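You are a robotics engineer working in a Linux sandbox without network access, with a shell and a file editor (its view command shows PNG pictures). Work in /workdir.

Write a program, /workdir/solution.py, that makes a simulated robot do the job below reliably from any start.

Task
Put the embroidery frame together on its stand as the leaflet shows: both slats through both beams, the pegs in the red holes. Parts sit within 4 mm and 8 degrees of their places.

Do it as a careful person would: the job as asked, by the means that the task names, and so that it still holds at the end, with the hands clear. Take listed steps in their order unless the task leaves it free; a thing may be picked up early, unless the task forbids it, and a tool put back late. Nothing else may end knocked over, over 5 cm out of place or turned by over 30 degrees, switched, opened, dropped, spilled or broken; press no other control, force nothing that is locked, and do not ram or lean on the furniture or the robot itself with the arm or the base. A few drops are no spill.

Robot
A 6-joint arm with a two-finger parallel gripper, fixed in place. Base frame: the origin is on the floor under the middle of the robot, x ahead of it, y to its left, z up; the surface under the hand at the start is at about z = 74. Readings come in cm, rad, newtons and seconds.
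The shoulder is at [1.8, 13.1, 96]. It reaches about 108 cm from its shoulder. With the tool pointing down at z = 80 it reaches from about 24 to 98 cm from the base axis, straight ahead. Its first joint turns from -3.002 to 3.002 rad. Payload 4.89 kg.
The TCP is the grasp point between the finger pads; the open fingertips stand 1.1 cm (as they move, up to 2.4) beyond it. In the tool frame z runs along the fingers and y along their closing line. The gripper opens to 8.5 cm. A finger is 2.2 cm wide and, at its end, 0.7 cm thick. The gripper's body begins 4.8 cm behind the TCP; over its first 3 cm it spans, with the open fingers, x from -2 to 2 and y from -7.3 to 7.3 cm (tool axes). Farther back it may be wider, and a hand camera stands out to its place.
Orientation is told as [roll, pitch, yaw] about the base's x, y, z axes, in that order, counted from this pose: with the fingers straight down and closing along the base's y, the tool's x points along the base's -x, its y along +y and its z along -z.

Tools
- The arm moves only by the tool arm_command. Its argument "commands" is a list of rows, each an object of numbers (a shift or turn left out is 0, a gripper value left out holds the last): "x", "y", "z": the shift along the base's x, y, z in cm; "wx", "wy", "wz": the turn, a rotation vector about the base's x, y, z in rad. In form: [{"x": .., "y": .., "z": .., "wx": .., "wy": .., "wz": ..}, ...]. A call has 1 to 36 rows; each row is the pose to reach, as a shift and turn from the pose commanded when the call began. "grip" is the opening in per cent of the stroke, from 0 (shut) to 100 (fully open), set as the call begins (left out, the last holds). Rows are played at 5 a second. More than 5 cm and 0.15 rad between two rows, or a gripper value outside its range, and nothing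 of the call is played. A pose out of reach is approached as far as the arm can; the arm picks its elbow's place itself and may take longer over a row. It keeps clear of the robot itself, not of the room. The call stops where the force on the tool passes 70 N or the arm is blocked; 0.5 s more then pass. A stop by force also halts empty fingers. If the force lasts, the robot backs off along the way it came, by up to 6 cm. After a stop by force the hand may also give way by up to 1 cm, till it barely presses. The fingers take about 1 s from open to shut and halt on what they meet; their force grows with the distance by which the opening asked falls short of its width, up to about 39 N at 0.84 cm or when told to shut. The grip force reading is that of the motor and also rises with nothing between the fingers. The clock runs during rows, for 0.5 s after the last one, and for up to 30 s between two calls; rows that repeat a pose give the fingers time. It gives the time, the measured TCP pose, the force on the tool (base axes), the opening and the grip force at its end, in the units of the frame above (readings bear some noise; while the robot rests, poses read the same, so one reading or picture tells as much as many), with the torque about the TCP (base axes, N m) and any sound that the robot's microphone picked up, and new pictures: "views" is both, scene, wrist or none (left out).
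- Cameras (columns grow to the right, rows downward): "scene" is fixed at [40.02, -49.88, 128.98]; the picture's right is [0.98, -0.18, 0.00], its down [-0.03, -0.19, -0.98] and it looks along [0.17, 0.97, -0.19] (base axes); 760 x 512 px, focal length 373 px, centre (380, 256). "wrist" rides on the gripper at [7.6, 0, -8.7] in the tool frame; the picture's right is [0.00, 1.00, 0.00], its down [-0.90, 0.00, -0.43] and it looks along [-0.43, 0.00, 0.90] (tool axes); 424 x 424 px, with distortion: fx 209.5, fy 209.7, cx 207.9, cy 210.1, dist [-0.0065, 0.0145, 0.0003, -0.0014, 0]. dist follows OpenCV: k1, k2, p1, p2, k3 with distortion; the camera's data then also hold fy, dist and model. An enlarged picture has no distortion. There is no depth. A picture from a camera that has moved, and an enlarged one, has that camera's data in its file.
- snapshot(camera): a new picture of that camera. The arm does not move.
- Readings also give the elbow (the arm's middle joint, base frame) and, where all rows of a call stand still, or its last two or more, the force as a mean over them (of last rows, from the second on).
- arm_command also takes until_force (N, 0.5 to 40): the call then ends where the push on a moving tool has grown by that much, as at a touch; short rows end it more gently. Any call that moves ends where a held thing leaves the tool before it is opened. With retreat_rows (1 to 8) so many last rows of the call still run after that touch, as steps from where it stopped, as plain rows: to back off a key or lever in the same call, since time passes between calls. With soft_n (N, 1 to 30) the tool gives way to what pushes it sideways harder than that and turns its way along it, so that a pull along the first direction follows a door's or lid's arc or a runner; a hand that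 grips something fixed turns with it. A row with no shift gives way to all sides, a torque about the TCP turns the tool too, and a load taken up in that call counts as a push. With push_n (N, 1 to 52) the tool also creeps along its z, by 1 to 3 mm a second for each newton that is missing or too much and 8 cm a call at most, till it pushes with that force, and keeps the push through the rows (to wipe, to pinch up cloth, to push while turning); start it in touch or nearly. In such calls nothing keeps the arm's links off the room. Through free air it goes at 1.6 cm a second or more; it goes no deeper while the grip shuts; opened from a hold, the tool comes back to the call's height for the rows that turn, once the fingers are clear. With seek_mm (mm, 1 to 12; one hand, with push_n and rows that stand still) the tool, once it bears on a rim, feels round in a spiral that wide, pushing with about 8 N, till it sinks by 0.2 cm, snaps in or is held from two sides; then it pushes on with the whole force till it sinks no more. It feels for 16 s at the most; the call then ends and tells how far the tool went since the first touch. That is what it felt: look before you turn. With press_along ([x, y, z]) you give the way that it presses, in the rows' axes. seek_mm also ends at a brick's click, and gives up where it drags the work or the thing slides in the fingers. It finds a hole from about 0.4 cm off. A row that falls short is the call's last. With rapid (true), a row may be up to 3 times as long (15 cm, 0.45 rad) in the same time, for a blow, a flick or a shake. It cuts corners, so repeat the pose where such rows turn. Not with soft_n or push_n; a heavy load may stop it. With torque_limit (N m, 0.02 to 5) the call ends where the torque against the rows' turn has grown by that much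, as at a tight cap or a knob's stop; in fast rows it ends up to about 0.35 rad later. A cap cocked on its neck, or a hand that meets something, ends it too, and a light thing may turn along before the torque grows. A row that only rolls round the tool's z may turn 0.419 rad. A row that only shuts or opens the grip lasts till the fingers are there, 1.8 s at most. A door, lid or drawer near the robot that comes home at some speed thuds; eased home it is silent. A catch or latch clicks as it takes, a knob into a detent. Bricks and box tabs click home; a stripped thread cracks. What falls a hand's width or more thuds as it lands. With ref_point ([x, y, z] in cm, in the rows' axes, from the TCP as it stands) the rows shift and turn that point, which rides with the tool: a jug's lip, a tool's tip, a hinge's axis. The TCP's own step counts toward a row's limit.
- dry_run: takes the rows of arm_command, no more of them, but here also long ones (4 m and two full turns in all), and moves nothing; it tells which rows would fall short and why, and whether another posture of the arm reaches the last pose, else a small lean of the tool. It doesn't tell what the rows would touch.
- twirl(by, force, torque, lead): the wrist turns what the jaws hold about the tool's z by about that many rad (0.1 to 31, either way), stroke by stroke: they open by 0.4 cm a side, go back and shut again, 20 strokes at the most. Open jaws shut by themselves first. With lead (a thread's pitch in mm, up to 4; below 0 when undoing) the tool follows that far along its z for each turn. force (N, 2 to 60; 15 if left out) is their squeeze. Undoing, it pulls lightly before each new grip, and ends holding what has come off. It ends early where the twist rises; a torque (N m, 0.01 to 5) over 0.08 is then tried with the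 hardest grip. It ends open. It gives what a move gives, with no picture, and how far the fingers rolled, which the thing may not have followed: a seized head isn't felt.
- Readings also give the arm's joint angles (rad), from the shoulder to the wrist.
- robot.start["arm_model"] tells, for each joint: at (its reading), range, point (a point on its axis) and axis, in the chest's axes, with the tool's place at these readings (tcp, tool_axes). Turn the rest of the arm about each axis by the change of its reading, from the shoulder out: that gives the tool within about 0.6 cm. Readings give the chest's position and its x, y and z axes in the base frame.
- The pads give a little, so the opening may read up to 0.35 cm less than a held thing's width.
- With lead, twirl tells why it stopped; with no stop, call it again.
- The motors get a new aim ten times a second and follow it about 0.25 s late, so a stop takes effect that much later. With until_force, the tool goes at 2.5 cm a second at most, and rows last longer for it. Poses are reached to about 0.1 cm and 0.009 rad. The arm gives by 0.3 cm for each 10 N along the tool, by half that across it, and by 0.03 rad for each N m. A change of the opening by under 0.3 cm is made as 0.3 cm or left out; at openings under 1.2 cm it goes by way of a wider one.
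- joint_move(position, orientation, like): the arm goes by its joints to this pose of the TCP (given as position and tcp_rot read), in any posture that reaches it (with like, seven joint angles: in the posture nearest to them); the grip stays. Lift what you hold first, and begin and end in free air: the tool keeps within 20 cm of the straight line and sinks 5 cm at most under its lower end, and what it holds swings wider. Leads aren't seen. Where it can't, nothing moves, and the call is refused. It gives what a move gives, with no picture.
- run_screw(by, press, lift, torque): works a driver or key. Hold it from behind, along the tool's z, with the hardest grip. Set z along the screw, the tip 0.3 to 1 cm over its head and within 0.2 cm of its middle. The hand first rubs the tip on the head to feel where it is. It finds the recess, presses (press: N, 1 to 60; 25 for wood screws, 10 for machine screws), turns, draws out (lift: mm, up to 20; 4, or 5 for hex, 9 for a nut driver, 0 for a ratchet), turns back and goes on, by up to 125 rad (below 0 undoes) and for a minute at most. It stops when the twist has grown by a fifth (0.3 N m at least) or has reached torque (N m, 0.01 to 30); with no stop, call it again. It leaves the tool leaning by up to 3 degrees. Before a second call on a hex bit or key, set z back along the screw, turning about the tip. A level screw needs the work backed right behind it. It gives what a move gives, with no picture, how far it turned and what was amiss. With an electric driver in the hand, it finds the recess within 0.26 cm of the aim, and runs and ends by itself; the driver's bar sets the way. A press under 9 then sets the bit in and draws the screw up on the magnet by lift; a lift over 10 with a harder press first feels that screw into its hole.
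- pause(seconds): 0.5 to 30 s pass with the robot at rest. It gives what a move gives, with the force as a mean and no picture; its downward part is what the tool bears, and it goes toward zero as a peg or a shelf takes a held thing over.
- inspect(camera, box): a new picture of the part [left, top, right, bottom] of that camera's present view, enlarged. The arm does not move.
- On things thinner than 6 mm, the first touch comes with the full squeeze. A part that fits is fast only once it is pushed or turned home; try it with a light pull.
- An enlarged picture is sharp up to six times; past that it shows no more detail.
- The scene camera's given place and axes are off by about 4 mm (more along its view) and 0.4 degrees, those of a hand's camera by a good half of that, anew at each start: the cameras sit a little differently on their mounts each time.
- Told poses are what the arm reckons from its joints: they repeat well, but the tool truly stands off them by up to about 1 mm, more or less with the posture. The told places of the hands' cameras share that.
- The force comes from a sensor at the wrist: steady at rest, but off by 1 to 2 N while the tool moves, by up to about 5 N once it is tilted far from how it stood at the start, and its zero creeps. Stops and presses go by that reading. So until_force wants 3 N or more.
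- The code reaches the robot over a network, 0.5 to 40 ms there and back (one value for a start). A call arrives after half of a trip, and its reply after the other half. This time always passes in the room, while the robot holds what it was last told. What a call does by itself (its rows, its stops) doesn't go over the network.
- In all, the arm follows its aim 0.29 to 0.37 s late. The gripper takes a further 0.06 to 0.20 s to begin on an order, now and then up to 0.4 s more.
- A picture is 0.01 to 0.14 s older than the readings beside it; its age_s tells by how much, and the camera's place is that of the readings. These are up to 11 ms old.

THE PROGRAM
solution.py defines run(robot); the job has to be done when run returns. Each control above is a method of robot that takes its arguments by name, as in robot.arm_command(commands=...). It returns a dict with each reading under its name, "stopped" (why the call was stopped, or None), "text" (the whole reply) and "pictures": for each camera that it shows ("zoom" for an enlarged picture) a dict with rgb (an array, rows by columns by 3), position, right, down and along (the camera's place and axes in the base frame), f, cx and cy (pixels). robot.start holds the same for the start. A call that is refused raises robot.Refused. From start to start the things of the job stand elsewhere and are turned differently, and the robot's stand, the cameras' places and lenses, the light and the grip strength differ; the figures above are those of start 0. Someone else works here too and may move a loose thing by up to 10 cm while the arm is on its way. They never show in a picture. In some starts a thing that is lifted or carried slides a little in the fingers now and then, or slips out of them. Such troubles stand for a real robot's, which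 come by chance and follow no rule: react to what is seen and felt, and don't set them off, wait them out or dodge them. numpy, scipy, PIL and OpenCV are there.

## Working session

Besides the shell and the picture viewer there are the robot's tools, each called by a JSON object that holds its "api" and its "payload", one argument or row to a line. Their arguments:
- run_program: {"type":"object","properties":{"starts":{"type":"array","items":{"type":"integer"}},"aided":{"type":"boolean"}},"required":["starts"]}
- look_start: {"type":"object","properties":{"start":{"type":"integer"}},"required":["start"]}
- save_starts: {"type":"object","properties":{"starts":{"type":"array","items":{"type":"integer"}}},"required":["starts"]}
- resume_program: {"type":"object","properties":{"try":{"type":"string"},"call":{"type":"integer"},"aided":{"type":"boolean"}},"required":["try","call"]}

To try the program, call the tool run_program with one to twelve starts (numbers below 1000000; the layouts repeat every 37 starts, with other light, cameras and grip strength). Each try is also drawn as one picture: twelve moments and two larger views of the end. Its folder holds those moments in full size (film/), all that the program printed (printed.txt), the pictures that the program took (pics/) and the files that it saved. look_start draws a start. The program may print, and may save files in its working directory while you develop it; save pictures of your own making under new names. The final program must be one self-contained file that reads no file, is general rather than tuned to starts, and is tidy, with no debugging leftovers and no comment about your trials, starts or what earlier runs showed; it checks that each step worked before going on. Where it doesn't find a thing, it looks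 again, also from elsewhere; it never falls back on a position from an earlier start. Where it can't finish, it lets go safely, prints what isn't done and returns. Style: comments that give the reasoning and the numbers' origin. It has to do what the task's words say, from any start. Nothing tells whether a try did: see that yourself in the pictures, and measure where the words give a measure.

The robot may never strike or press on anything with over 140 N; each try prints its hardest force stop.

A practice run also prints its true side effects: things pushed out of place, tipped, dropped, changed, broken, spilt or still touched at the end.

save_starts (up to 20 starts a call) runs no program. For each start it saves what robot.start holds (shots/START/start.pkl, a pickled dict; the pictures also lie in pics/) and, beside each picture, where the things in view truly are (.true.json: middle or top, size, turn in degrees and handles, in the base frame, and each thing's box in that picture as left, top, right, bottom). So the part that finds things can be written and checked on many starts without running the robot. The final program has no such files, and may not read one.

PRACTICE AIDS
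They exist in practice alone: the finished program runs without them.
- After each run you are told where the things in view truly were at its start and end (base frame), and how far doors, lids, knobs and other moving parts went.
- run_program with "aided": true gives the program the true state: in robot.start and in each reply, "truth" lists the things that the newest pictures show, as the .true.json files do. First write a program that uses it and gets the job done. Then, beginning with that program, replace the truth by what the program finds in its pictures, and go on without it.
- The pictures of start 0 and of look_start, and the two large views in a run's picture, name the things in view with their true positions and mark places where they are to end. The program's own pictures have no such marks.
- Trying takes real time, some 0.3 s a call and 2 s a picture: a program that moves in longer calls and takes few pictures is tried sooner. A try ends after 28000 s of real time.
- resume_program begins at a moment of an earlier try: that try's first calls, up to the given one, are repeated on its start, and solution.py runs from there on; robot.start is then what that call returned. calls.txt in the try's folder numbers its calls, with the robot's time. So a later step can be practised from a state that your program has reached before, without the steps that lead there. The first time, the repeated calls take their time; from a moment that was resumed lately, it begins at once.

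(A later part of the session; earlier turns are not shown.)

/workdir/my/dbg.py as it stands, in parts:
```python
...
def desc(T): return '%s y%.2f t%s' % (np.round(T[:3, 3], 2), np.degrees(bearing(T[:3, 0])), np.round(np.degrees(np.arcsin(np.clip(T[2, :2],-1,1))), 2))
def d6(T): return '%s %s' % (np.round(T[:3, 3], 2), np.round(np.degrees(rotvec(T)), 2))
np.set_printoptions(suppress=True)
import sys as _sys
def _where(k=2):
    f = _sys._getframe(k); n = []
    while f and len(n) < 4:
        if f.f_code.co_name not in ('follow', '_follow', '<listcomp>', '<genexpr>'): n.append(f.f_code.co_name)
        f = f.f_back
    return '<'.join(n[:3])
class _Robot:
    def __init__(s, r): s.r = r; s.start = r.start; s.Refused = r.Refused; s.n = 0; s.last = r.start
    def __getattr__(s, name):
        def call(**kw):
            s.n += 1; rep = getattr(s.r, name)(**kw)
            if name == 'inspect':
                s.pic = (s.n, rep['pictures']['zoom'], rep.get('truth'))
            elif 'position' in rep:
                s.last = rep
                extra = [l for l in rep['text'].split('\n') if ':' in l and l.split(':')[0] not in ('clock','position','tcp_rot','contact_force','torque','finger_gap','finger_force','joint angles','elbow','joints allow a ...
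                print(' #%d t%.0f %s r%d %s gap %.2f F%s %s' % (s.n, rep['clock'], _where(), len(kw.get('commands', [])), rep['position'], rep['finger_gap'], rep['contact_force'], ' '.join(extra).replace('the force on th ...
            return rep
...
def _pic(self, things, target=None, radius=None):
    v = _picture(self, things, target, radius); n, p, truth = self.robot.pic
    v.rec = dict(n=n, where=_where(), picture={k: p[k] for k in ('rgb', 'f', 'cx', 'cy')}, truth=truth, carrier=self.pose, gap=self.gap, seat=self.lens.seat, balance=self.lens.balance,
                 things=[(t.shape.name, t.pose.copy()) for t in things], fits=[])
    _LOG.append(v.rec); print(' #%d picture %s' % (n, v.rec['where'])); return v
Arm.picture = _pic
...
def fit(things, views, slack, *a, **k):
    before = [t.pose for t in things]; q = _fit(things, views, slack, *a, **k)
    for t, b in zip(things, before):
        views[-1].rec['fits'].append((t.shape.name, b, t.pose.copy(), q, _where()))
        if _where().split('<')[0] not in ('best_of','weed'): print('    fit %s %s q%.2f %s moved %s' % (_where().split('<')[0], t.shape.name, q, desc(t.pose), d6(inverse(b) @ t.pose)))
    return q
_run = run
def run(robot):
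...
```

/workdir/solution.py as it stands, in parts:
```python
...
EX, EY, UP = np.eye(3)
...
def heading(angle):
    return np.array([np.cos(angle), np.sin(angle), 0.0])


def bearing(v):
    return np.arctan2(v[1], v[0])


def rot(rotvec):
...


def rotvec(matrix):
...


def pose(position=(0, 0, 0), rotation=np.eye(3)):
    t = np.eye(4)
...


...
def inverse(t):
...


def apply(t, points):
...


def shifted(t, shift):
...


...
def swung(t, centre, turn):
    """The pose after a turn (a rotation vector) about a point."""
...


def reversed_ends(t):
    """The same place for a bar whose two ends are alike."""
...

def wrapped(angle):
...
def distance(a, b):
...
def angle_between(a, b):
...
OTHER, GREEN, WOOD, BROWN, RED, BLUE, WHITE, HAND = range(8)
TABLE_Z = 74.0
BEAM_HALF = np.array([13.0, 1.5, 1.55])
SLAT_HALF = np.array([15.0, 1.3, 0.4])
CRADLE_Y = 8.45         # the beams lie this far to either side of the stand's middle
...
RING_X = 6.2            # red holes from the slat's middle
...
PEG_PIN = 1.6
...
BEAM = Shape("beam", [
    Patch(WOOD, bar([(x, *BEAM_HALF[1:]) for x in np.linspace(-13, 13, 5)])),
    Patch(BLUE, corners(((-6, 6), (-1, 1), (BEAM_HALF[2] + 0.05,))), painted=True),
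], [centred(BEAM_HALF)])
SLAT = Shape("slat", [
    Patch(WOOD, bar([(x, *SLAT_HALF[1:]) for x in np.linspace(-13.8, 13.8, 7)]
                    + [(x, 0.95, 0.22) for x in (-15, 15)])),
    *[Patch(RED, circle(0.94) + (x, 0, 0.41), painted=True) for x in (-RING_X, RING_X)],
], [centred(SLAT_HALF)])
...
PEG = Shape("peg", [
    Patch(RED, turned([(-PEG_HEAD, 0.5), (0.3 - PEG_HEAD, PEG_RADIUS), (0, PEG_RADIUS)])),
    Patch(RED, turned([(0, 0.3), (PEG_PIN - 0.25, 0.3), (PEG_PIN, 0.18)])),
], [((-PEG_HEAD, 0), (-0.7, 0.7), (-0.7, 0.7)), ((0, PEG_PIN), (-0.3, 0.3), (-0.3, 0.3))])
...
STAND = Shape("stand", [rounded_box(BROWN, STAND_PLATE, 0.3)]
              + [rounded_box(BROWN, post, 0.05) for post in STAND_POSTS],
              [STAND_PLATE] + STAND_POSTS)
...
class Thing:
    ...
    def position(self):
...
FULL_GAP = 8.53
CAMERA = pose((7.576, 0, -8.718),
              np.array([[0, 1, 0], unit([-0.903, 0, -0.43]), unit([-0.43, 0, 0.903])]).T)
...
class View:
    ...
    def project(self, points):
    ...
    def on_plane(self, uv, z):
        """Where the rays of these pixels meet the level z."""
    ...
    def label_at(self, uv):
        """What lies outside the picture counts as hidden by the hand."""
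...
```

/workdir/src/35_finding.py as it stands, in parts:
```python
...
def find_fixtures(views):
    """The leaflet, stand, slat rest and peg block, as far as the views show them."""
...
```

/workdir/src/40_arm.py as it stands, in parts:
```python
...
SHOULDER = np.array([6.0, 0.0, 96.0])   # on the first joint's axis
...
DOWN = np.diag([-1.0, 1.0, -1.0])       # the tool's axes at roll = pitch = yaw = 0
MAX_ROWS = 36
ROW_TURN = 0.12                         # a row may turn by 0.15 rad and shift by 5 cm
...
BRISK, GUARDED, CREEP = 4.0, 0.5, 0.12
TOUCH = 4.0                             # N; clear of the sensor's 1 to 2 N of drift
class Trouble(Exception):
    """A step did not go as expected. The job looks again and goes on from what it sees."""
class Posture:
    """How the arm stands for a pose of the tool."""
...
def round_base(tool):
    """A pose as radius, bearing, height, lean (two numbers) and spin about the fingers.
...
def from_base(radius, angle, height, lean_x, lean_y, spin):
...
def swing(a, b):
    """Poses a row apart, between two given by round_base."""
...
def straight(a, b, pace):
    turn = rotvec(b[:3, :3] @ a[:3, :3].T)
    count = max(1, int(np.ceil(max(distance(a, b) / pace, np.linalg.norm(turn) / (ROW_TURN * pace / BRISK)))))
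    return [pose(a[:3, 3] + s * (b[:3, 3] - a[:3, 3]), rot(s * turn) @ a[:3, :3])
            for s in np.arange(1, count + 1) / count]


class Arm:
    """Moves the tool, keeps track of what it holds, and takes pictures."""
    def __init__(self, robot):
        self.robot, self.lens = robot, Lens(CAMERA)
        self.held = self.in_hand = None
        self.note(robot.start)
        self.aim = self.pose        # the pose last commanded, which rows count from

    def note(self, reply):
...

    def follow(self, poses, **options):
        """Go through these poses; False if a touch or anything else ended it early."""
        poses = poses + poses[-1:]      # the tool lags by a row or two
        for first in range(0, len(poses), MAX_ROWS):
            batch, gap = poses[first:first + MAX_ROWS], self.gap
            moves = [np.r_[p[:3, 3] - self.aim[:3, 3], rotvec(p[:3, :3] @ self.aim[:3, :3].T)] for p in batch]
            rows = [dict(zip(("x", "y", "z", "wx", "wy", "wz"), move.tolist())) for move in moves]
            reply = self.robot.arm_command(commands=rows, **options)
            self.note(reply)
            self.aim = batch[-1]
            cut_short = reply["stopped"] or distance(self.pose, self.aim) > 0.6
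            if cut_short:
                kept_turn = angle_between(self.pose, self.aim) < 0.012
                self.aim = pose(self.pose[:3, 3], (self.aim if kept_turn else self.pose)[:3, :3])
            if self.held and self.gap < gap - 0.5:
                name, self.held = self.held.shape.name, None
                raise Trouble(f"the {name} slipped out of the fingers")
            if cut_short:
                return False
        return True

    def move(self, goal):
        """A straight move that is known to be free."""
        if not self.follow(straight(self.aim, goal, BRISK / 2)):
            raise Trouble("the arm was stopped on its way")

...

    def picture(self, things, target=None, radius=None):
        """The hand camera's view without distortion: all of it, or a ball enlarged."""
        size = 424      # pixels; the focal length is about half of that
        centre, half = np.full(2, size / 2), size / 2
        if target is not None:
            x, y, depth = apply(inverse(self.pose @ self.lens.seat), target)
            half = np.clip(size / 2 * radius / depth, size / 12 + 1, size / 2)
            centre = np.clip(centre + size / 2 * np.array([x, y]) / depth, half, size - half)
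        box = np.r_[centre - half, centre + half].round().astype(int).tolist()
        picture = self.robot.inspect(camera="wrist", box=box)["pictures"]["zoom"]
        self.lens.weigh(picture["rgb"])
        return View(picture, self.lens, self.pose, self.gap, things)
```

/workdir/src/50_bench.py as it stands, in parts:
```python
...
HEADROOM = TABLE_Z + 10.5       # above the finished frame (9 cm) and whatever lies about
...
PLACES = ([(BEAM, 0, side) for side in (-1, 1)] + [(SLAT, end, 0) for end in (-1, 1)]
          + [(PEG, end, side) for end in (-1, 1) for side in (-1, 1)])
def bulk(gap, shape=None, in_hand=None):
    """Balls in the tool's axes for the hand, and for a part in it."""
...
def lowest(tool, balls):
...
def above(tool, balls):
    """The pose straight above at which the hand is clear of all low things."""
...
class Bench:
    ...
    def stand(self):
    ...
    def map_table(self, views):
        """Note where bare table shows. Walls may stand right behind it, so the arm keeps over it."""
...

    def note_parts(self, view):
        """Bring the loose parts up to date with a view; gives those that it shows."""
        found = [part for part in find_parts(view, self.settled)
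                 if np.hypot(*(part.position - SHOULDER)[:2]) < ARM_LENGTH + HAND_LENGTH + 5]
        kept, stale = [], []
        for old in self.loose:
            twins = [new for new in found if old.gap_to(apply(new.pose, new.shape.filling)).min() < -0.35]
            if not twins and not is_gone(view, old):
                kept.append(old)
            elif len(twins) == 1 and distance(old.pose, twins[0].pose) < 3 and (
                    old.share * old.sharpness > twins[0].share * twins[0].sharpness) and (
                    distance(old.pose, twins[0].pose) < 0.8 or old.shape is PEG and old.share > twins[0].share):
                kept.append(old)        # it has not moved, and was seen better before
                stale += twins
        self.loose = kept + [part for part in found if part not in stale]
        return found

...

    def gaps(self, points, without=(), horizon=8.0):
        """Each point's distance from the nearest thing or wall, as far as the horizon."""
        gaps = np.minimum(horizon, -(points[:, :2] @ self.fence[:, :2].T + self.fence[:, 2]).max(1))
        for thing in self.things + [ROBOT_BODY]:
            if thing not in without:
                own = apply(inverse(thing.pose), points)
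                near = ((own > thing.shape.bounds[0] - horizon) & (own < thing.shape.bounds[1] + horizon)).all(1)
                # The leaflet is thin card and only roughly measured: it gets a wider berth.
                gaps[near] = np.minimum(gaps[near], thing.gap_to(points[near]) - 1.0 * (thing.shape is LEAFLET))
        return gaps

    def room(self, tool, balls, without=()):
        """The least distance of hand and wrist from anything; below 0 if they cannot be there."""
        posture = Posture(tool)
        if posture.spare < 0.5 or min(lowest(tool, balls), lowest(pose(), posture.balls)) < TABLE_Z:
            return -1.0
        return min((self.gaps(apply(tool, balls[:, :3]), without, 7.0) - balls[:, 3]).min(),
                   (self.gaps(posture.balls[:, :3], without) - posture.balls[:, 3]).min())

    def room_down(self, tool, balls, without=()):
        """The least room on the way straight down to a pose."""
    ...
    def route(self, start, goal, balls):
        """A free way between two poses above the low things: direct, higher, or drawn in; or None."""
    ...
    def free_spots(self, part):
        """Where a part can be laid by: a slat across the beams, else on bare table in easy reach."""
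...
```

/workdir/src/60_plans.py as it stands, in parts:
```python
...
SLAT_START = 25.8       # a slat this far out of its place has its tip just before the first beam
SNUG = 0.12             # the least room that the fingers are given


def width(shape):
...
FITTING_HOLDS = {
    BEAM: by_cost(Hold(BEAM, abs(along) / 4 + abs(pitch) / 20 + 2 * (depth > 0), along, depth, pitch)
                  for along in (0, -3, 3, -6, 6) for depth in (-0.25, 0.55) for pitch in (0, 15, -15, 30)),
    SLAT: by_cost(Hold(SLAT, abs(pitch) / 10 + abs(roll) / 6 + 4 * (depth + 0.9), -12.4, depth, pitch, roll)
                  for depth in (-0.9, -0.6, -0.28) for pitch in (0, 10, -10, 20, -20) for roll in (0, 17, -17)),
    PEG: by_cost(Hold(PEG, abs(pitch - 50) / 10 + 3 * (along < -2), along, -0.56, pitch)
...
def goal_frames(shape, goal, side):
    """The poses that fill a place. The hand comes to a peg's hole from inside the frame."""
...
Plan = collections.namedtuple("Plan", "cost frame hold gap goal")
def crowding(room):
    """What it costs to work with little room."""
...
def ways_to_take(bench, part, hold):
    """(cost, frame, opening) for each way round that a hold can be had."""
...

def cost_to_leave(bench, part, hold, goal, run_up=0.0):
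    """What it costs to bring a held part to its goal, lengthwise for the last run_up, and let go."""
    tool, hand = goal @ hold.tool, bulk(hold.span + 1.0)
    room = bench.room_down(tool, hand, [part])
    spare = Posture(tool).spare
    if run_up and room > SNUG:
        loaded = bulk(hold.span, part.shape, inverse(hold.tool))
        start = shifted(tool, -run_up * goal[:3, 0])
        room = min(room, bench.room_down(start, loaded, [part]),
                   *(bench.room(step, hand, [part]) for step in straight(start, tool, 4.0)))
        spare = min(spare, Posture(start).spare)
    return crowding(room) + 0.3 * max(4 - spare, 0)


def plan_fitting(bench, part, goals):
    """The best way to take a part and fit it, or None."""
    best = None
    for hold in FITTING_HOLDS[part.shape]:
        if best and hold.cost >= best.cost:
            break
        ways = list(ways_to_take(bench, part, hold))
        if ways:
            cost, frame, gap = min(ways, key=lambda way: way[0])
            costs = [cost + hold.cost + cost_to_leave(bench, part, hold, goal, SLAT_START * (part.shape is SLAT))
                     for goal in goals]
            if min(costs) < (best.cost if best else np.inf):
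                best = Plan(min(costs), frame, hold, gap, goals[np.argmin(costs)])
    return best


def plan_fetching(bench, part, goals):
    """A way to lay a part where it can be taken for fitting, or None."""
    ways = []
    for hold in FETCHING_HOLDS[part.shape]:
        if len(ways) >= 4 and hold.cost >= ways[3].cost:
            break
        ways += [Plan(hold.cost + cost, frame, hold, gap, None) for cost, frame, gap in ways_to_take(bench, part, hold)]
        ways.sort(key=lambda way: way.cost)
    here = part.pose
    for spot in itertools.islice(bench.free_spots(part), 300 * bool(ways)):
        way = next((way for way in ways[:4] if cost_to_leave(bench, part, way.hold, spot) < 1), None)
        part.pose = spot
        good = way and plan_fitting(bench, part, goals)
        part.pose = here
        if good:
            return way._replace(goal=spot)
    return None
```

```bash
cd /workdir && cat > src/70_job.py <<'E'
# ----------------------------------------------------------------------------
# The job
# ----------------------------------------------------------------------------

FIRM = 8.0          # N; more than any part weighs or rubs, for moves on which nothing should be met
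MAX_TROUBLES = 25

# How far a held part may have slid. A peg's distance from the camera is hard to judge,
# for its round sides gleam, so that is left as the table gave it.
IN_HAND = {BEAM: (1.0, 0.3, 0.5, 0.03, 0.1, 0.03), SLAT: (1.0, 0.3, 0.5, 0.05, 0.1, 0.03),
           PEG: (0.5, 0.2, 1e-3, 1e-4, 1e-4, 0.1)}


def viewpoints(target, away, spin):
    """Poses from which the camera looks at a point: from straight above, then more and more outward."""
    upright_camera = rot(np.arccos(CAMERA[2, 2]) * EY) @ DOWN
    for turn, tilt in itertools.product((0, 0.8, -0.8), (0, 0.2, 0.4, 0.6, 0.8, 1.0)):
        rotation = (rot(bearing(target - SHOULDER) * UP) @ rot(-tilt * EY)
                    @ rot(wrapped(spin + turn) * UP) @ upright_camera)
        yield pose(target - rotation @ (CAMERA[:3, 3] + away * CAMERA[:3, 2]), rotation)


class Job:
    def __init__(self, robot):
        self.arm, self.bench = Arm(robot), Bench()
        self.home = round_base(self.arm.pose)[1]    # the bearing at which the table lies
        self.calibrated = False
        self.troubles = 0

    # ---- moving about ----

    def load(self):
        arm = self.arm
        return bulk(arm.gap, arm.held.shape, arm.in_hand) if arm.held else bulk(FULL_GAP)

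    def rise(self):
        if not self.arm.feel(above(self.arm.aim, self.load()), force=FIRM):
            raise Trouble("the hand caught on something on its way up")

    def travel(self, goal):
        """Rise, and swing over to above the goal; an empty hand opens on the way."""
        self.rise()
        path = self.bench.route(self.arm.aim, above(goal, self.load()), self.load())
        if path is None:
            raise Trouble("there is no free way")
        if not self.arm.follow(path, gap=None if self.arm.held else FULL_GAP):
            raise Trouble("the arm was stopped on its way")

    def bring(self, place, pace=GUARDED, force=TOUCH):
        """Move the held part straight to a pose; True if nothing was met."""
        return self.arm.feel(place @ inverse(self.arm.in_hand), pace, force)

    # ---- looking ----

    def look(self, target, away, radius, spin=0.0):
        for tool in viewpoints(target, away, spin):
            if self.bench.room(tool, self.load()) > 2 and lowest(tool, self.load()) > HEADROOM:
                self.travel(tool)
                return self.arm.picture(self.bench.things, target, radius)
        raise Trouble("there is no room to look from")

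    def survey(self):
        """Sweep the camera over the table, to either side for as long as the table goes on."""
        arm, views = self.arm, []
        # From here the picture spans the table from 35 cm out to beyond reach. Each
        # further survey stands a little elsewhere, to see behind what hid something.
        radius, height, lean = ((55, 115, -0.08), (66, 111, 0.12), (48, 108, -0.2))[self.troubles % 3]
        for way in (1, -1):
            for step in range(way < 0, 6):
                angle = self.home + 0.44 * way * step
                if step:
                    ahead = [SHOULDER + r * heading(angle + way * a) + (TABLE_Z - SHOULDER[2]) * UP
                             for r in range(50, 100, 4) for a in np.linspace(-0.04, 0.2, 5)]
                    if max((view.label_at(view.project(ahead)) == GREEN).mean() for view in views) < 0.1:
                        break
                lookout = np.array([radius, angle, height, 0, lean, 0])
                if self.bench.fence is not None:
                    self.travel(from_base(*lookout))
                elif not arm.follow(swing(round_base(arm.aim), lookout), gap=FULL_GAP):
                    raise Trouble("the arm was stopped on its way")
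                views.append(arm.picture([]))
        self.bench.study(views)
        if not self.calibrated:
            self.calibrate()
            self.bench.loose = []
            self.bench.study(views)
        if self.bench.stand is None:
            raise Trouble("the stand is not to be seen")

    def calibrate(self):
        """Views of one bar from all sides and from near and far tell how the camera truly sits."""
        bars = [part for part in self.bench.loose if part.shape is not PEG and part.slack is RESTING]
        if not bars:
            raise Trouble("no beam or slat is to be seen")
        bar = min(bars, key=lambda part: abs(np.hypot(*(part.position - SHOULDER)[:2]) - 60))
        views = [self.look(bar.position, away, 19, spin)
                 for away, spin in ((42, -2.5), (26, -1.3), (34, 0), (26, 1.3), (42, 2.5))]
        fit([bar], views, RESTING, ROUGHLY + (0.1, 0.1), self.arm.lens)
        if min(fit([bar], [view], (1e-3,) * 6, (0.1,)) for view in views) < SURE:
            self.arm.lens.seat = CAMERA
            raise Trouble(f"the views of the {bar.shape.name} do not agree")
        self.calibrated = True

    def look_closely(self, part):
        """The part as a near view shows it, with what lies around it; None if it is not there."""
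        for spin in (0, 1.3):
            view = self.look(part.position, *((26, 14) if part.shape is PEG else (30, 20)), spin)
            self.bench.map_table([view])
            found = self.bench.note_parts(view)
            view.things = self.bench.things
            near = [other for other in self.bench.loose if other.shape is part.shape
                    and distance(other.pose, part.pose) < 4 and (other in found or other is part)]
            for other in near:
                if fit([other], [view], other.slack) > SURE:
                    return other
            if not near:
                break
        return None

    def check_frame(self):
        """Measure the stand and all that is fitted; what is not in its place counts as loose again."""
        bench = self.bench
        doubtful = [place for place in PLACES if place in bench.fitted]
        for spin in (0, 1.3, -1.3):
            view = self.look(bench.stand.position + 4 * UP, 36, 20, spin)
            if spin == 0 and fit([bench.stand], [view], RESTING, ROUGHLY) < LIKELY:
                raise Trouble("the stand is not where it was")
            for place in list(doubtful):
                part, goal = bench.fitted[place], bench.goal(place)
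                part.pose = goal
                part.share = fit([part], [view], part.slack)
                if part.share > SURE and distance(part.pose, goal) < bench.tolerance(place):
                    doubtful.remove(place)
            if not doubtful:
                return
        for place in doubtful:
            bench.loose.append(bench.fitted.pop(place))
        raise Trouble(f"a {doubtful[0][0].name} does not sit in its place")

    def measure(self, part, slack):
        """Correct the pose of the part before or in the fingers."""
        things = self.bench.things + [part] * (part is self.arm.held)
        view = self.arm.picture(things, *((part.position, 4.0) if part.shape is PEG else ()))
        if fit([part], [view], slack, ROUGHLY[1:] + (0.1,)) < SURE:
            raise Trouble(f"the {part.shape.name} is not where it was")
        return view

    def gauge(self):
        """Measure how the held part sits in the fingers by now."""
        arm = self.arm
        view = self.measure(arm.held, IN_HAND[arm.held.shape])
        arm.in_hand = inverse(arm.pose) @ arm.held.pose
        return view

    # ---- taking and leaving ----

    def take(self, part, plan):
        arm = self.arm
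        part.pose = plan.frame
        if part.slack is STANDING:
            part.slack = (1e-3, 1.0, 1.0, 1e-4, 1e-4, 1e-4)
        self.travel(part.pose @ plan.hold.tool)
        self.measure(part, part.slack)
        tool = part.pose @ plan.hold.tool
        if distance(part.pose, plan.frame) > 0.8:
            raise Trouble(f"the {part.shape.name} has moved")
        # A touch within the last 3 mm is the fingertips meeting what the part lies on.
        if not arm.feel(tool, gap=plan.gap):
            if distance(arm.pose, tool) > 0.3:
                raise Trouble(f"the fingers met something above the {part.shape.name}")
            arm.feel(shifted(arm.aim, 0.12 * UP), force=FIRM)
        self.measure(part, part.slack)
        if distance(part.pose @ plan.hold.tool, arm.pose) > 0.6:
            raise Trouble(f"the {part.shape.name} has moved")
        arm.set_gap(0)
        if abs(arm.gap - width(part.shape)) > 0.4:
            raise Trouble(f"the fingers did not close on the {part.shape.name}")
        self.bench.loose.remove(part)
        arm.held, arm.in_hand = part, inverse(arm.pose) @ part.pose

    def release(self):
        part, self.arm.held = self.arm.held, None
        self.arm.set_gap(self.arm.gap + 1.0)
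        return part

    def lay_by(self, spot):
        """Set the held part down on a free spot."""
        self.travel(spot @ inverse(self.arm.in_hand))
        if self.bring(shifted(spot, 0.8 * UP)):
            self.bring(shifted(spot, -0.1 * UP), CREEP)
        part = self.release()
        part.pose, part.slack, part.sharpness = spot, RESTING, 0.0
        self.bench.loose.append(part)

    def let_go(self):
        """Leave the hand empty and above everything, whatever it was doing."""
        arm, bench = self.arm, self.bench
        if arm.held and bench.slot_of(arm.held):
            # A slat stays in the beams if they bear its middle; otherwise it is drawn out.
            out = (bench.goal(bench.slot_of(arm.held))[:3, 3] - arm.held.position) @ arm.held.axis
            if out < CRADLE_Y or not self.bring(shifted(arm.held.pose, (out - SLAT_START) * arm.held.axis), force=FIRM):
                bench.loose.append(self.release())
        if arm.held:
            self.rise()
            for spot in bench.free_spots(arm.held):
                if bench.room_down(spot @ inverse(arm.in_hand), bulk(arm.gap + 1.0)) > 0.5:
                    self.lay_by(spot)
                    break
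        if arm.held:
            arm.feel(shifted(arm.aim, (TABLE_Z - lowest(arm.aim, self.load())) * UP))
            self.release()
        elif lowest(arm.aim, bulk(arm.gap)) < HEADROOM - 0.5:
            arm.set_gap(max(arm.gap, arm.opening))
        self.rise()

    # ---- fitting ----

    def lay_beam(self, goal, _):
        """A cradle is only 2 mm longer than the beam: one end goes in first and feels for its wall."""
        arm, tilt = self.arm, np.radians(3)
        along, across = goal[:3, 0], goal[:3, 1]
        low_edge = BEAM_HALF * (1, 0, -1)
        self.travel(goal @ inverse(arm.in_hand))
        for aside in (0, 0.15, -0.15, 0.3, -0.3):
            self.bring(shifted(goal, 3.5 * UP), force=FIRM)
            self.gauge()
            tilted = shifted(swung(goal, apply(goal, low_edge), tilt * across),
                             0.6 * UP - 0.35 * along + aside * across)
            if self.bring(shifted(tilted, 1.0 * UP)) and self.bring(tilted, CREEP):
                arm.feel(shifted(arm.aim, 0.9 * along), CREEP)
                arm.feel(swung(arm.aim, apply(arm.held.pose, low_edge), -tilt * across), CREEP)
                self.bring(shifted(arm.held.pose, (goal[2, 3] - 0.2 - arm.held.position[2]) * UP), CREEP)
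                if arm.held.position[2] < goal[2, 3] + 0.3:
                    return
            arm.feel(shifted(arm.aim, 1.5 * UP), force=FIRM)
        raise Trouble("the beam does not go into its cradle")

    def thread_slat(self, goal, _):
        """Push the slat through one beam and the other, till it stands out evenly."""
        arm, along = self.arm, goal[:3, 0]
        tip = SLAT_HALF[0] * EX
        if not self.bench.slot_of(arm.held):
            start = shifted(goal, -SLAT_START * along)
            self.travel(start @ inverse(arm.in_hand))
            if not self.bring(start):
                raise Trouble("something lies in the slat's way")
        for mouth in (SLAT_START, SLAT_START - 2 * CRADLE_Y):
            before = shifted(goal, -mouth * along)
            if (arm.held.position - before[:3, 3]) @ along > 3.0:
                continue
            # If it is blocked, the tip is tried a little higher, lower, and to either side.
            for up, aside in ((0, 0), (0.3, 0), (-0.3, 0), (0, 0.35), (0, -0.35), (0.6, 0), (-0.6, 0)):
                if mouth == SLAT_START or up or aside:
                    self.gauge()
                pivot = apply(before, tip - 2 * CRADLE_Y * EX)
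                aim = swung(before, pivot, (aside * UP - up * goal[:3, 1]) / (2 * CRADLE_Y))
                self.bring(aim, force=FIRM)
                # The arm's angles are good to 0.005 rad, which is over 1 mm at the tip.
                trim = apply(aim, tip) - apply(arm.held.pose, tip)
                if np.linalg.norm(trim) < 0.4:
                    aim = shifted(aim, trim)
                    self.bring(aim, force=FIRM)
                if self.bring(shifted(aim, 3.2 * along), 2 * CREEP, 1.5 * TOUCH):
                    break
                arm.feel(shifted(arm.aim, -1.0 * along), force=FIRM)
            else:
                raise Trouble("the slat does not go into its slot")
        if not self.bring(goal, force=FIRM):
            raise Trouble("the slat sticks in the beams")
        self.gauge()
        self.bring(shifted(arm.held.pose, along * (goal[:3, 3] - arm.held.position) @ along), CREEP, FIRM)

    def pin_to_hole(self, slat, side):
        """With the pin's tip resting on the slat, one picture tells how far off the hole is."""
        peg, hole = self.arm.held, (side * RING_X, 0, SLAT_HALF[2])
        view, seen = self.gauge(), Thing(SLAT, slat.pose)
        view.things = [thing for thing in view.things if thing is not slat]
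        if fit([seen], [view], (1.0, 1.0, 1e-3, 1e-4, 1e-4, 1e-4)) < LIKELY:
            return np.zeros(3)
        points = [apply(seen.pose, hole), apply(peg.pose, PEG_PIN * EX)]
        return np.subtract(*view.on_plane(view.project(points), points[0][2]))

    def set_peg(self, goal, place):
        """Lower the pin into its hole; the height at which it is stopped tells what it met."""
        arm, (_, end, side) = self.arm, place
        slat = self.bench.fitted[SLAT, end, 0]
        inward = -side * slat.axis
        self.travel(goal @ inverse(arm.in_hand))
        self.bring(shifted(goal, (PEG_PIN + 0.9) * UP))
        self.gauge()
        aim = goal
        for attempt in range(8):
            self.bring(shifted(aim, (PEG_PIN + 0.5) * UP), force=FIRM)
            self.bring(shifted(aim, -0.3 * UP), CREEP)
            # The head passes the beam by half a millimetre. If it lands on it, the pin
            # is in the hole already and can draw the slat inward.
            for _ in range(3):
                if 0.4 < arm.held.position[2] - goal[2, 3] < PEG_PIN - 0.25:
                    arm.feel(shifted(arm.aim, 0.12 * inward + 0.05 * UP), CREEP)
                    arm.feel(shifted(arm.aim, (goal[2, 3] - 0.3 - arm.held.position[2]) * UP), CREEP)
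            if arm.held.position[2] - goal[2, 3] < 0.4:
                return
            miss = self.pin_to_hole(slat, side)
            if np.linalg.norm(miss) < 0.1 or attempt > 3:
                miss = miss + 0.15 * heading(2.4 * attempt)
            aim = pose(arm.held.position + miss + (goal[2, 3] - arm.held.position[2]) * UP, goal[:3, :3])
            arm.feel(shifted(arm.aim, 0.5 * UP), force=FIRM)
        raise Trouble("the peg does not go into its hole")

    def fetch(self, part, goals):
        plan = plan_fetching(self.bench, part, goals)
        if plan:
            self.take(part, plan)
            self.lay_by(plan.goal)
        return plan is not None

    def fill(self, place):
        """Fit the handiest part into a place, or bring one nearer to that."""
        bench, (shape, _, side) = self.bench, place
        goals = goal_frames(shape, bench.goal(place), side)

        def effort(part):
            plan = plan_fitting(bench, part, goals)
            return bench.slot_of(part) != place, part.share < SURE, plan.cost if plan else np.inf

        for part in sorted((part for part in bench.loose if part.shape is shape), key=effort):
            part = self.look_closely(part)
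            if part is None or bench.slot_of(part) not in (None, place):
                continue
            plan = plan_fitting(bench, part, goals)
            if plan and plan.cost < AWKWARD or not bench.slot_of(part) and not self.fetch(part, goals) and plan:
                self.take(part, plan)
                {BEAM: self.lay_beam, SLAT: self.thread_slat, PEG: self.set_peg}[shape](plan.goal, place)
                bench.fitted[place] = self.release()
                part.slack = STANDING if shape is PEG else RESTING
                self.check_frame()
                return
            if part.sharpness == 0:
                return
        raise Trouble(f"no {shape.name} is to be had")

    def carry_on(self):
        self.let_go()
        self.survey()
        self.check_frame()
        for place in PLACES:
            for _ in range(4):
                if place not in self.bench.fitted:
                    self.fill(place)
            if place not in self.bench.fitted:
                raise Trouble(f"no {place[0].name} could be brought to hand")


def run(robot):
    job = Job(robot)
    while job.troubles < MAX_TROUBLES:
        try:
            job.carry_on()
            break
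        except (Trouble, robot.Refused) as trouble:
            print(f"Looking again, for {trouble}.")
            job.troubles += 1
    try:
        job.let_go()
    except (Trouble, robot.Refused) as trouble:
        print(f"The hand could not be drawn back: {trouble}.")
    missing = [place[0].name for place in PLACES if place not in job.bench.fitted]
    print(f"Not done; still to be fitted: {', '.join(missing)}." if missing else "The frame is put together.")
E
python - <<'E'
s=open('src/70_job.py').read()
s=s.replace('''        if part.slack is STANDING:
            part.slack = (1e-3, 1.0, 1.0, 1e-4, 1e-4, 1e-4)
''','')
s=s.replace("along * (goal[:3, 3] - arm.held.position) @ along)","((goal[:3, 3] - arm.held.position) @ along) * along)")
open('src/70_job.py','w').write(s)

s=open('src/40_arm.py').read()
a=s.index('    def follow('); b=s.index('    def picture(')
s=s[:a]+'''    def follow(self, poses, gap=None, **options):
        """Go through these poses; False if a touch or anything else ended it early."""
        poses = poses + (poses[-1:] or [self.aim])      # the tool lags by a row or two
        if gap is not None:
            options["grip"] = float(np.clip(100 * gap / 8.5, 0, 100))
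            self.opening = gap or self.opening
        for first in range(0, len(poses), MAX_ROWS):
            batch, gap_before = poses[first:first + MAX_ROWS], self.gap
            moves = [np.r_[p[:3, 3] - self.aim[:3, 3], rotvec(p[:3, :3] @ self.aim[:3, :3].T)] for p in batch]
            rows = [dict(zip(("x", "y", "z", "wx", "wy", "wz"), move.tolist())) for move in moves]
            reply = self.robot.arm_command(commands=rows, **options)
            self.note(reply)
            self.aim = batch[-1]
            cut_short = reply["stopped"] or distance(self.pose, self.aim) > 0.6
            if cut_short:
                kept_turn = angle_between(self.pose, self.aim) < 0.012
                self.aim = pose(self.pose[:3, 3], (self.aim if kept_turn else self.pose)[:3, :3])
            if self.held and self.gap < gap_before - 0.5:
                name, self.held = self.held.shape.name, None
                raise Trouble(f"the {name} slipped out of the fingers")
            if cut_short:
                return False
        return True

    def feel(self, goal, pace=GUARDED, force=TOUCH, gap=None):
        """A straight move that ends at a touch; True if nothing was met."""
        if gap is None and distance(self.aim, goal) < 0.02 and angle_between(self.aim, goal) < 0.001:
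            return True
        return self.follow(straight(self.aim, goal, pace), gap, until_force=force)

    def set_gap(self, gap):
        self.follow([self.aim], gap)

'''+s[b:]
s=s.replace("        self.held = self.in_hand = None\n","        self.held = self.in_hand = None\n        self.opening = FULL_GAP     # how wide the fingers were last opened\n")
s=s.replace("np.linalg.norm(turn) / (ROW_TURN * pace / BRISK)","np.linalg.norm(turn) * 15 / pace")
open('src/40_arm.py','w').write(s)

s=open('src/50_bench.py').read()
s=s.replace('''    def note_parts(self, view):''','''    def study(self, views):
        self.map_table(views)
        found = find_fixtures(views)
        for thing in found:     # the stand's x is counted away from the robot
            if thing.shape is STAND and thing.axis @ (thing.position - SHOULDER) < 0:
                thing.pose = reversed_ends(thing.pose)
        self.fixtures = list({thing.shape: thing for thing in self.fixtures + found}.values())
        for view in views:
            self.note_parts(view)

    def note_parts(self, view):''')
s=s.replace('''    def gaps(self, points''','''    def tolerance(self, place):
        """The task allows 4 mm. Till it is pegged, a slat has to leave its red holes free of the beams."""
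        pegged = any((PEG, place[1], side) in self.fitted for side in (-1, 1))
        return 0.2 if place[0] is SLAT and not pegged else 0.33

    def slot_of(self, part):
        """The place into which a slat is threaded, if only by its tip; or None."""
        if part.shape is SLAT and all(place in self.fitted for place in PLACES[:2]):
            for place in PLACES[2:4]:
                line = apply(inverse(self.goal(place)) @ part.pose, np.outer(np.arange(-15, 16), EX))
                if ((np.abs(np.abs(line[:, 0]) - CRADLE_Y) < BEAM_HALF[1]) & (np.hypot(*line[:, 1:].T) < 0.8)).any():
                    return place
        return None

    def gaps(self, points''')
open('src/50_bench.py','w').write(s)

s=open('src/60_plans.py').read()
a=s.index('def cost_to_leave'); b=s.index('def plan_fetching')
s=s[:a]+'''def cost_to_leave(bench, part, hold, goal, run_up=0.0):
    """What it costs to bring a held part to its goal, lengthwise for the last run_up, and let go."""
    tool, hand = goal @ hold.tool, bulk(hold.span + 1.0)
    start = shifted(tool, -run_up * goal[:3, 0])
    room = bench.room_down(tool, hand, [part])
    if run_up and room > SNUG:
        room = min(room, *(bench.room(step, hand, [part]) for step in straight(start, tool, 3.0)))
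    if run_up == SLAT_START and room > SNUG:
        room = min(room, bench.room_down(start, bulk(hold.span, SLAT, inverse(hold.tool)), [part]))
    return crowding(room) + 0.3 * max(4 - min(Posture(tool).spare, Posture(start).spare), 0)


def plan_fitting(bench, part, goals):
    """The best way to take a part and fit it, or None."""
    best, threaded = None, bench.slot_of(part)
    for hold in FITTING_HOLDS[part.shape]:
        if best and hold.cost >= best.cost:
            break
        ways = sorted(ways_to_take(bench, part, hold), key=lambda way: way[0])
        for (cost, frame, gap), goal in itertools.product(ways if threaded else ways[:1], goals):
            run_up = SLAT_START * (part.shape is SLAT)
            if threaded:    # it can only slide on from where it is
                if frame[:3, 0] @ goal[:3, 0] < 0:
                    continue
                run_up = (goal[:3, 3] - frame[:3, 3]) @ goal[:3, 0]
            cost += hold.cost + cost_to_leave(bench, part, hold, goal, run_up)
            if cost < (best.cost if best else np.inf):
                best = Plan(cost, frame, hold, gap, goal)
    return best


'''+s[b:]
s=s.replace("SNUG = 0.12             # the least room that the fingers are given\n","SNUG = 0.12             # the least room that the fingers are given\nAWKWARD = 5.5           # rather than fit a part at this cost, it is first laid somewhere better\n")
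s=s.replace("        if good:\n","        if good and good.cost < AWKWARD:\n")
open('src/60_plans.py','w').write(s)

s=open('my/dbg.py').read()
s=s.replace("import sys as _sys\n","import sys as _sys, builtins as _bi\n_F = open('dbg.txt', 'w', buffering=1)\ndef dp(*a): _bi.print(*a, file=_F)\ndef print(*a): dp('>>>>', *a); _bi.print('#%d' % _R[0].n, *a)\n_R = []\n")
s=s.replace("print(' #%d t","dp(' #%d t").replace("print(' #%d picture","dp(' #%d picture").replace("print('    fit","dp('    fit")
s=s.replace("s.n = 0; s.last = r.start","s.n = 0; s.last = r.start; _R[:] = [s]")
s=s.replace("('follow', '_follow',","('follow', 'feel', 'set_gap', '_take', '_pic',")
s=s.replace('''_run = run''','''_Jtake = Job.take
def _take(self, part, plan):
    t = plan.hold.tool
    dp('== take %s at %s cost %.1f along %.1f fingers %s gap %.1f goal %s' % (part.shape.name, desc(plan.frame), plan.cost, plan.hold.along, np.round(t[:3, 2], 2), plan.gap, desc(plan.goal)))
    _Jtake(self, part, plan); dp('   in hand off', d6(t @ self.arm.in_hand))
Job.take = _take
_Jg = Job.gauge
def gauge(self):
    v = _Jg(self); return v
_note = Bench.note_parts
def _np(self, view):
    f = _note(self, view)
    for t in f: view.rec['fits'].append((t.shape.name, t.pose, t.pose.copy(), t.share, 'found'))
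    dp('    found', '; '.join('%s %s q%.2f' % (t.shape.name, desc(t.pose), t.share) for t in f), '| loose', ''.join(t.shape.name[0] for t in self.loose)); return f
Bench.note_parts = _np
_cal = Job.calibrate
def calibrate(self):
    _cal(self); dp('== seat', np.round((inverse(CAMERA) @ self.arm.lens.seat)[:3, 3], 2), np.round(rotvec(inverse(CAMERA) @ self.arm.lens.seat), 4))
Job.calibrate = calibrate
MAX_TROUBLES = 4
_run = run''')
open('my/dbg.py','w').write(s)
E
cat > my/mk.sh <<'E'
#!/bin/bash
# mk.sh [final]
cd /workdir
if [ "$1" = final ]; then cat src/[0-9]*.py > solution.py; else cat src/[0-9]*.py my/dbg.py > solution.py; fi
python -m py_compile solution.py && rm -rf __pycache__; wc -l solution.py
E
chmod +x my/mk.sh; my/mk.sh; python -m pyflakes solution.py 2>&1 | head
```

```text
1608 solution.py
python3.13: No module named pyflakes
```

{"api": "run_program", "payload": {
  "starts": [6]
}}

```text
start 6: the program ran to its end; ended at 61 s after 32 calls; force stops 0; side effects: none; picture: runs/012_start6/film.png
truly, at the start (base frame, cm): frame stand middle [51.2, 35.0, 76.6], turned -45.0 degrees; frame beam middle [40.0, 52.8, 75.6], turned -45.0 degrees; frame beam middle [40.0, 66.2, 75.6], turned -44.0 degrees; frame slat middle [69.6, 9.7, 76.3], turned -56.0 degrees; frame slat middle [76.3, 14.1, 76.3], turned -56.0 degrees; frame peg middle [57.9, 58.2, 74.7], turned 170.0 degrees; frame peg middle [23.9, 76.4, 74.7], turned 51.0 degrees; frame peg middle [14.3, 56.0, 74.7], turned 53.0 degrees; frame peg middle [43.6, 49.3, 74.7], turned -78.0 degrees; slat rest middle [72.9, 11.9, 74.9], turned -56.0 degrees
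truly, at the end (base frame, cm): frame stand middle [51.2, 35.0, 76.6], turned -45.0 degrees; frame beam middle [40.0, 52.8, 75.6], turned -45.0 degrees; frame beam middle [40.0, 66.2, 75.6], turned -44.0 degrees; frame slat middle [69.6, 9.7, 76.3], turned -56.0 degrees; frame slat middle [76.3, 14.1, 76.3], turned -56.0 degrees; frame peg middle [57.9, 58.2, 74.7], turned 170.0 degrees; frame peg middle [23.9, 76.4, 74.7], turned 51.0 degrees; frame peg middle [14.3, 56.0, 74.7], turned 53.0 degrees; frame peg middle [43.6, 49.3, 74.7], turned -78.0 degrees; slat rest middle [72.9, 11.9, 74.9], turned -56.0 degrees
#8 Looking again, for there is no room to look from.
#16 Looking again, for there is no room to look from.
#24 Looking again, for there is no room to look from.
#32 Looking again, for there is no room to look from.
#32 Not done; still to be fitted: beam, beam, slat, slat, peg, peg, peg, peg.
```

```bash
cd /workdir && sed -i 's/horizon=8.0/horizon=9.0/; s/without, 7.0)/without, 7.5)/' src/50_bench.py && my/mk.sh && cat runs/012_start6/dbg.txt | head -30 | cut -c1-330
```

```text
1608 solution.py
 #1 t2 survey<carry_on<run r6 [56.07, 22.76, 114.99] gap 8.53 F[-1.1, 0.3, 0.0] 
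 #2 picture survey<carry_on<run
 #3 t4 survey<carry_on<run r8 [41.62, 41.9, 114.96] gap 8.53 F[0.3, -0.6, 0.3] 
 #4 picture survey<carry_on<run
 #5 t7 survey<carry_on<run r8 [20.41, 53.05, 114.99] gap 8.53 F[-0.1, -0.9, 0.7] 
 #6 picture survey<carry_on<run
 #7 t11 survey<carry_on<run r20 [60.99, -0.85, 114.99] gap 8.53 F[-0.6, 0.1, 0.2] 
 #8 picture survey<carry_on<run
    fit find_fixtures leaflet q0.73 [73.6  50.29 74.  ] y-41.49 t[-0.  0.] moved [-0.49 -0.07  0.  ] [0.   0.   2.51]
    fit find_fixtures stand q0.80 [51.01 34.91 74.  ] y44.88 t[-0. -0.] moved [-0.06 -0.07 -0.  ] [-0.    0.    0.88]
    fit find_fixtures slat rest q0.66 [72.49 11.97 74.  ] y123.52 t[-0.  0.] moved [-0.3  -0.39 -0.  ] [ 0.    0.   -0.48]
    fit find_fixtures peg block q0.99 [27.85 65.93 74.  ] y44.96 t[-0. -0.] moved [-0.16  0.05 -0.  ] [-0.    0.    0.96]
    found beam [39.97 52.58 75.55] y44.94 t[-0. -0.] q0.87; beam [39.9  65.89 75.55] y46.29 t[-0.  0.] q0.92; slat [69.18  9.84 76.3 ] y-56.56 t[-0.  0.] q0.82; slat [75.81 14.22 76.3 ] y-56.44 t[-0. -0.] q0.87; peg [44.32 49.17 74.7 ] y19.67 t[ 0. -0.] q0.51; peg [57.59 57.   74.7 ] y-99.51 t[ 0. -0.] q0.83 | loose bbsspp
    found beam [39.76 52.94 75.07] y44.93 t[0.04 6.83] q0.83; beam [39.85 65.97 75.55] y46.15 t[-0.  0.] q0.76; peg [13.77 56.34 74.7 ] y145.32 t[-0.  0.] q0.78; peg [44.23 49.36 74.7 ] y5.00 t[0. 0.] q0.63; peg [23.36 76.57 74.7 ] y140.24 t[-0. -0.] q0.69; peg [58.05 59.92 74.7 ] y77.03 t[-0.  0.] q0.77 | loose bsspbppp
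    found beam [39.58 52.53 75.55] y44.88 t[-0.  0.] q0.66; beam [39.64 65.88 75.55] y46.19 t[-0.  0.] q0.83; peg [13.58 56.27 74.7 ] y140.92 t[ 0. -0.] q0.86; peg [43.89 49.28 74.7 ] y11.25 t[-0.  0.] q0.63; peg [57.04 57.11 74.7 ] y-103.49 t[0. 0.] q0.87; peg [22.92 76.59 74.7 ] y140.70 t[0. 0.] q0.71 | loose ssbpbppp
    found slat [69.41  9.72 76.3 ] y-56.45 t[ 0. -0.] q0.85; slat [76.19 14.22 76.3 ] y-56.75 t[ 0. -0.] q0.87 | loose ssbpbpppss
>>>> Looking again, for there is no room to look from.
 #9 t18 travel<survey<carry_on r9 [66.08, 27.22, 111.01] gap 8.53 F[-0.4, -0.8, 0.3] 
 #10 picture survey<carry_on<run
 #11 t21 travel<survey<carry_on r9 [48.72, 50.26, 111.01] gap 8.53 F[-0.7, -0.7, -0.4] 
 #12 picture survey<carry_on<run
 #13 t24 travel<survey<carry_on r9 [23.32, 63.66, 110.99] gap 8.53 F[-0.7, -0.5, -0.7] 
 #14 picture survey<carry_on<run
 #15 t29 travel<survey<carry_on r23 [72.01, -0.95, 110.99] gap 8.53 F[-0.2, 0.8, 0.8] 
 #16 picture survey<carry_on<run
    fit find_fixtures leaflet q0.68 [74.13 49.78 74.  ] y-41.67 t[0. 0.] moved [-1.17  0.04  0.  ] [ 0.   -0.   -1.67]
    fit find_fixtures stand q0.83 [50.93 34.97 74.  ] y44.79 t[ 0. -0.] moved [-0.07  0.03 -0.  ] [-0.   -0.    0.79]
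    fit find_fixtures slat rest q0.67 [72.48 12.04 74.  ] y123.69 t[-0.  0.] moved [-0.24 -0.42 -0.  ] [ 0.    0.   -0.31]
    fit find_fixtures peg block q0.89 [27.87 65.98 74.  ] y44.91 t[-0. -0.] moved [-0.11  0.07 -0.  ] [-0.    0.    0.91]
    found beam [39.9  52.66 75.55] y44.92 t[-0.  0.] q0.95; slat [69.15  9.88 76.3 ] y-56.50 t[-0. -0.] q0.87; slat [75.76 14.26 76.3 ] y-56.50 t[-0.  0.] q0.88; peg [44.19 49.42 74.7 ] y10.77 t[0. 0.] q0.54; peg [57.56 57.13 74.7 ] y-99.62 t[0. 0.] q0.86 | loose sspbppssbssp
```

{"api": "run_program", "payload": {
  "starts": [6]
}}

```text
start 6: the program ran to its end; ended at 580 s after 234 calls; force stops 0; side effects: none; picture: runs/013_start6/film.png
truly, at the start (base frame, cm): frame stand middle [51.2, 35.0, 76.6], turned -45.0 degrees; frame beam middle [40.0, 52.8, 75.6], turned -45.0 degrees; frame beam middle [40.0, 66.2, 75.6], turned -44.0 degrees; frame slat middle [69.6, 9.7, 76.3], turned -56.0 degrees; frame slat middle [76.3, 14.1, 76.3], turned -56.0 degrees; frame peg middle [57.9, 58.2, 74.7], turned 170.0 degrees; frame peg middle [23.9, 76.4, 74.7], turned 51.0 degrees; frame peg middle [14.3, 56.0, 74.7], turned 53.0 degrees; frame peg middle [43.6, 49.3, 74.7], turned -78.0 degrees; slat rest middle [72.9, 11.9, 74.9], turned -56.0 degrees
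truly, at the end (base frame, cm): frame stand middle [51.2, 35.0, 76.6], turned -45.0 degrees; frame beam middle [45.2, 41.0, 79.6], turned -45.0 degrees; frame beam middle [57.3, 29.1, 79.6], turned 135.0 degrees; frame slat middle [45.5, 29.5, 79.5], turned -45.0 degrees; frame slat middle [56.9, 40.8, 79.5], turned 135.0 degrees; frame peg middle [57.9, 58.2, 74.7], turned 170.0 degrees; frame peg middle [28.1, 46.8, 74.7], turned -96.0 degrees; frame peg middle [49.9, 25.2, 80.6], turned 31.0 degrees; frame peg middle [43.6, 49.3, 74.7], turned -78.0 degrees; peg block middle [28.0, 66.2, 75.0], turned -45.0 degrees
#133 Looking again, for a peg does not sit in its place.
#161 Looking again, for the peg is not where it was.
#196 Looking again, for the peg is not where it was.
#227 Looking again, for the peg is not where it was.
#234 Not done; still to be fitted: peg, peg, peg, peg.
```

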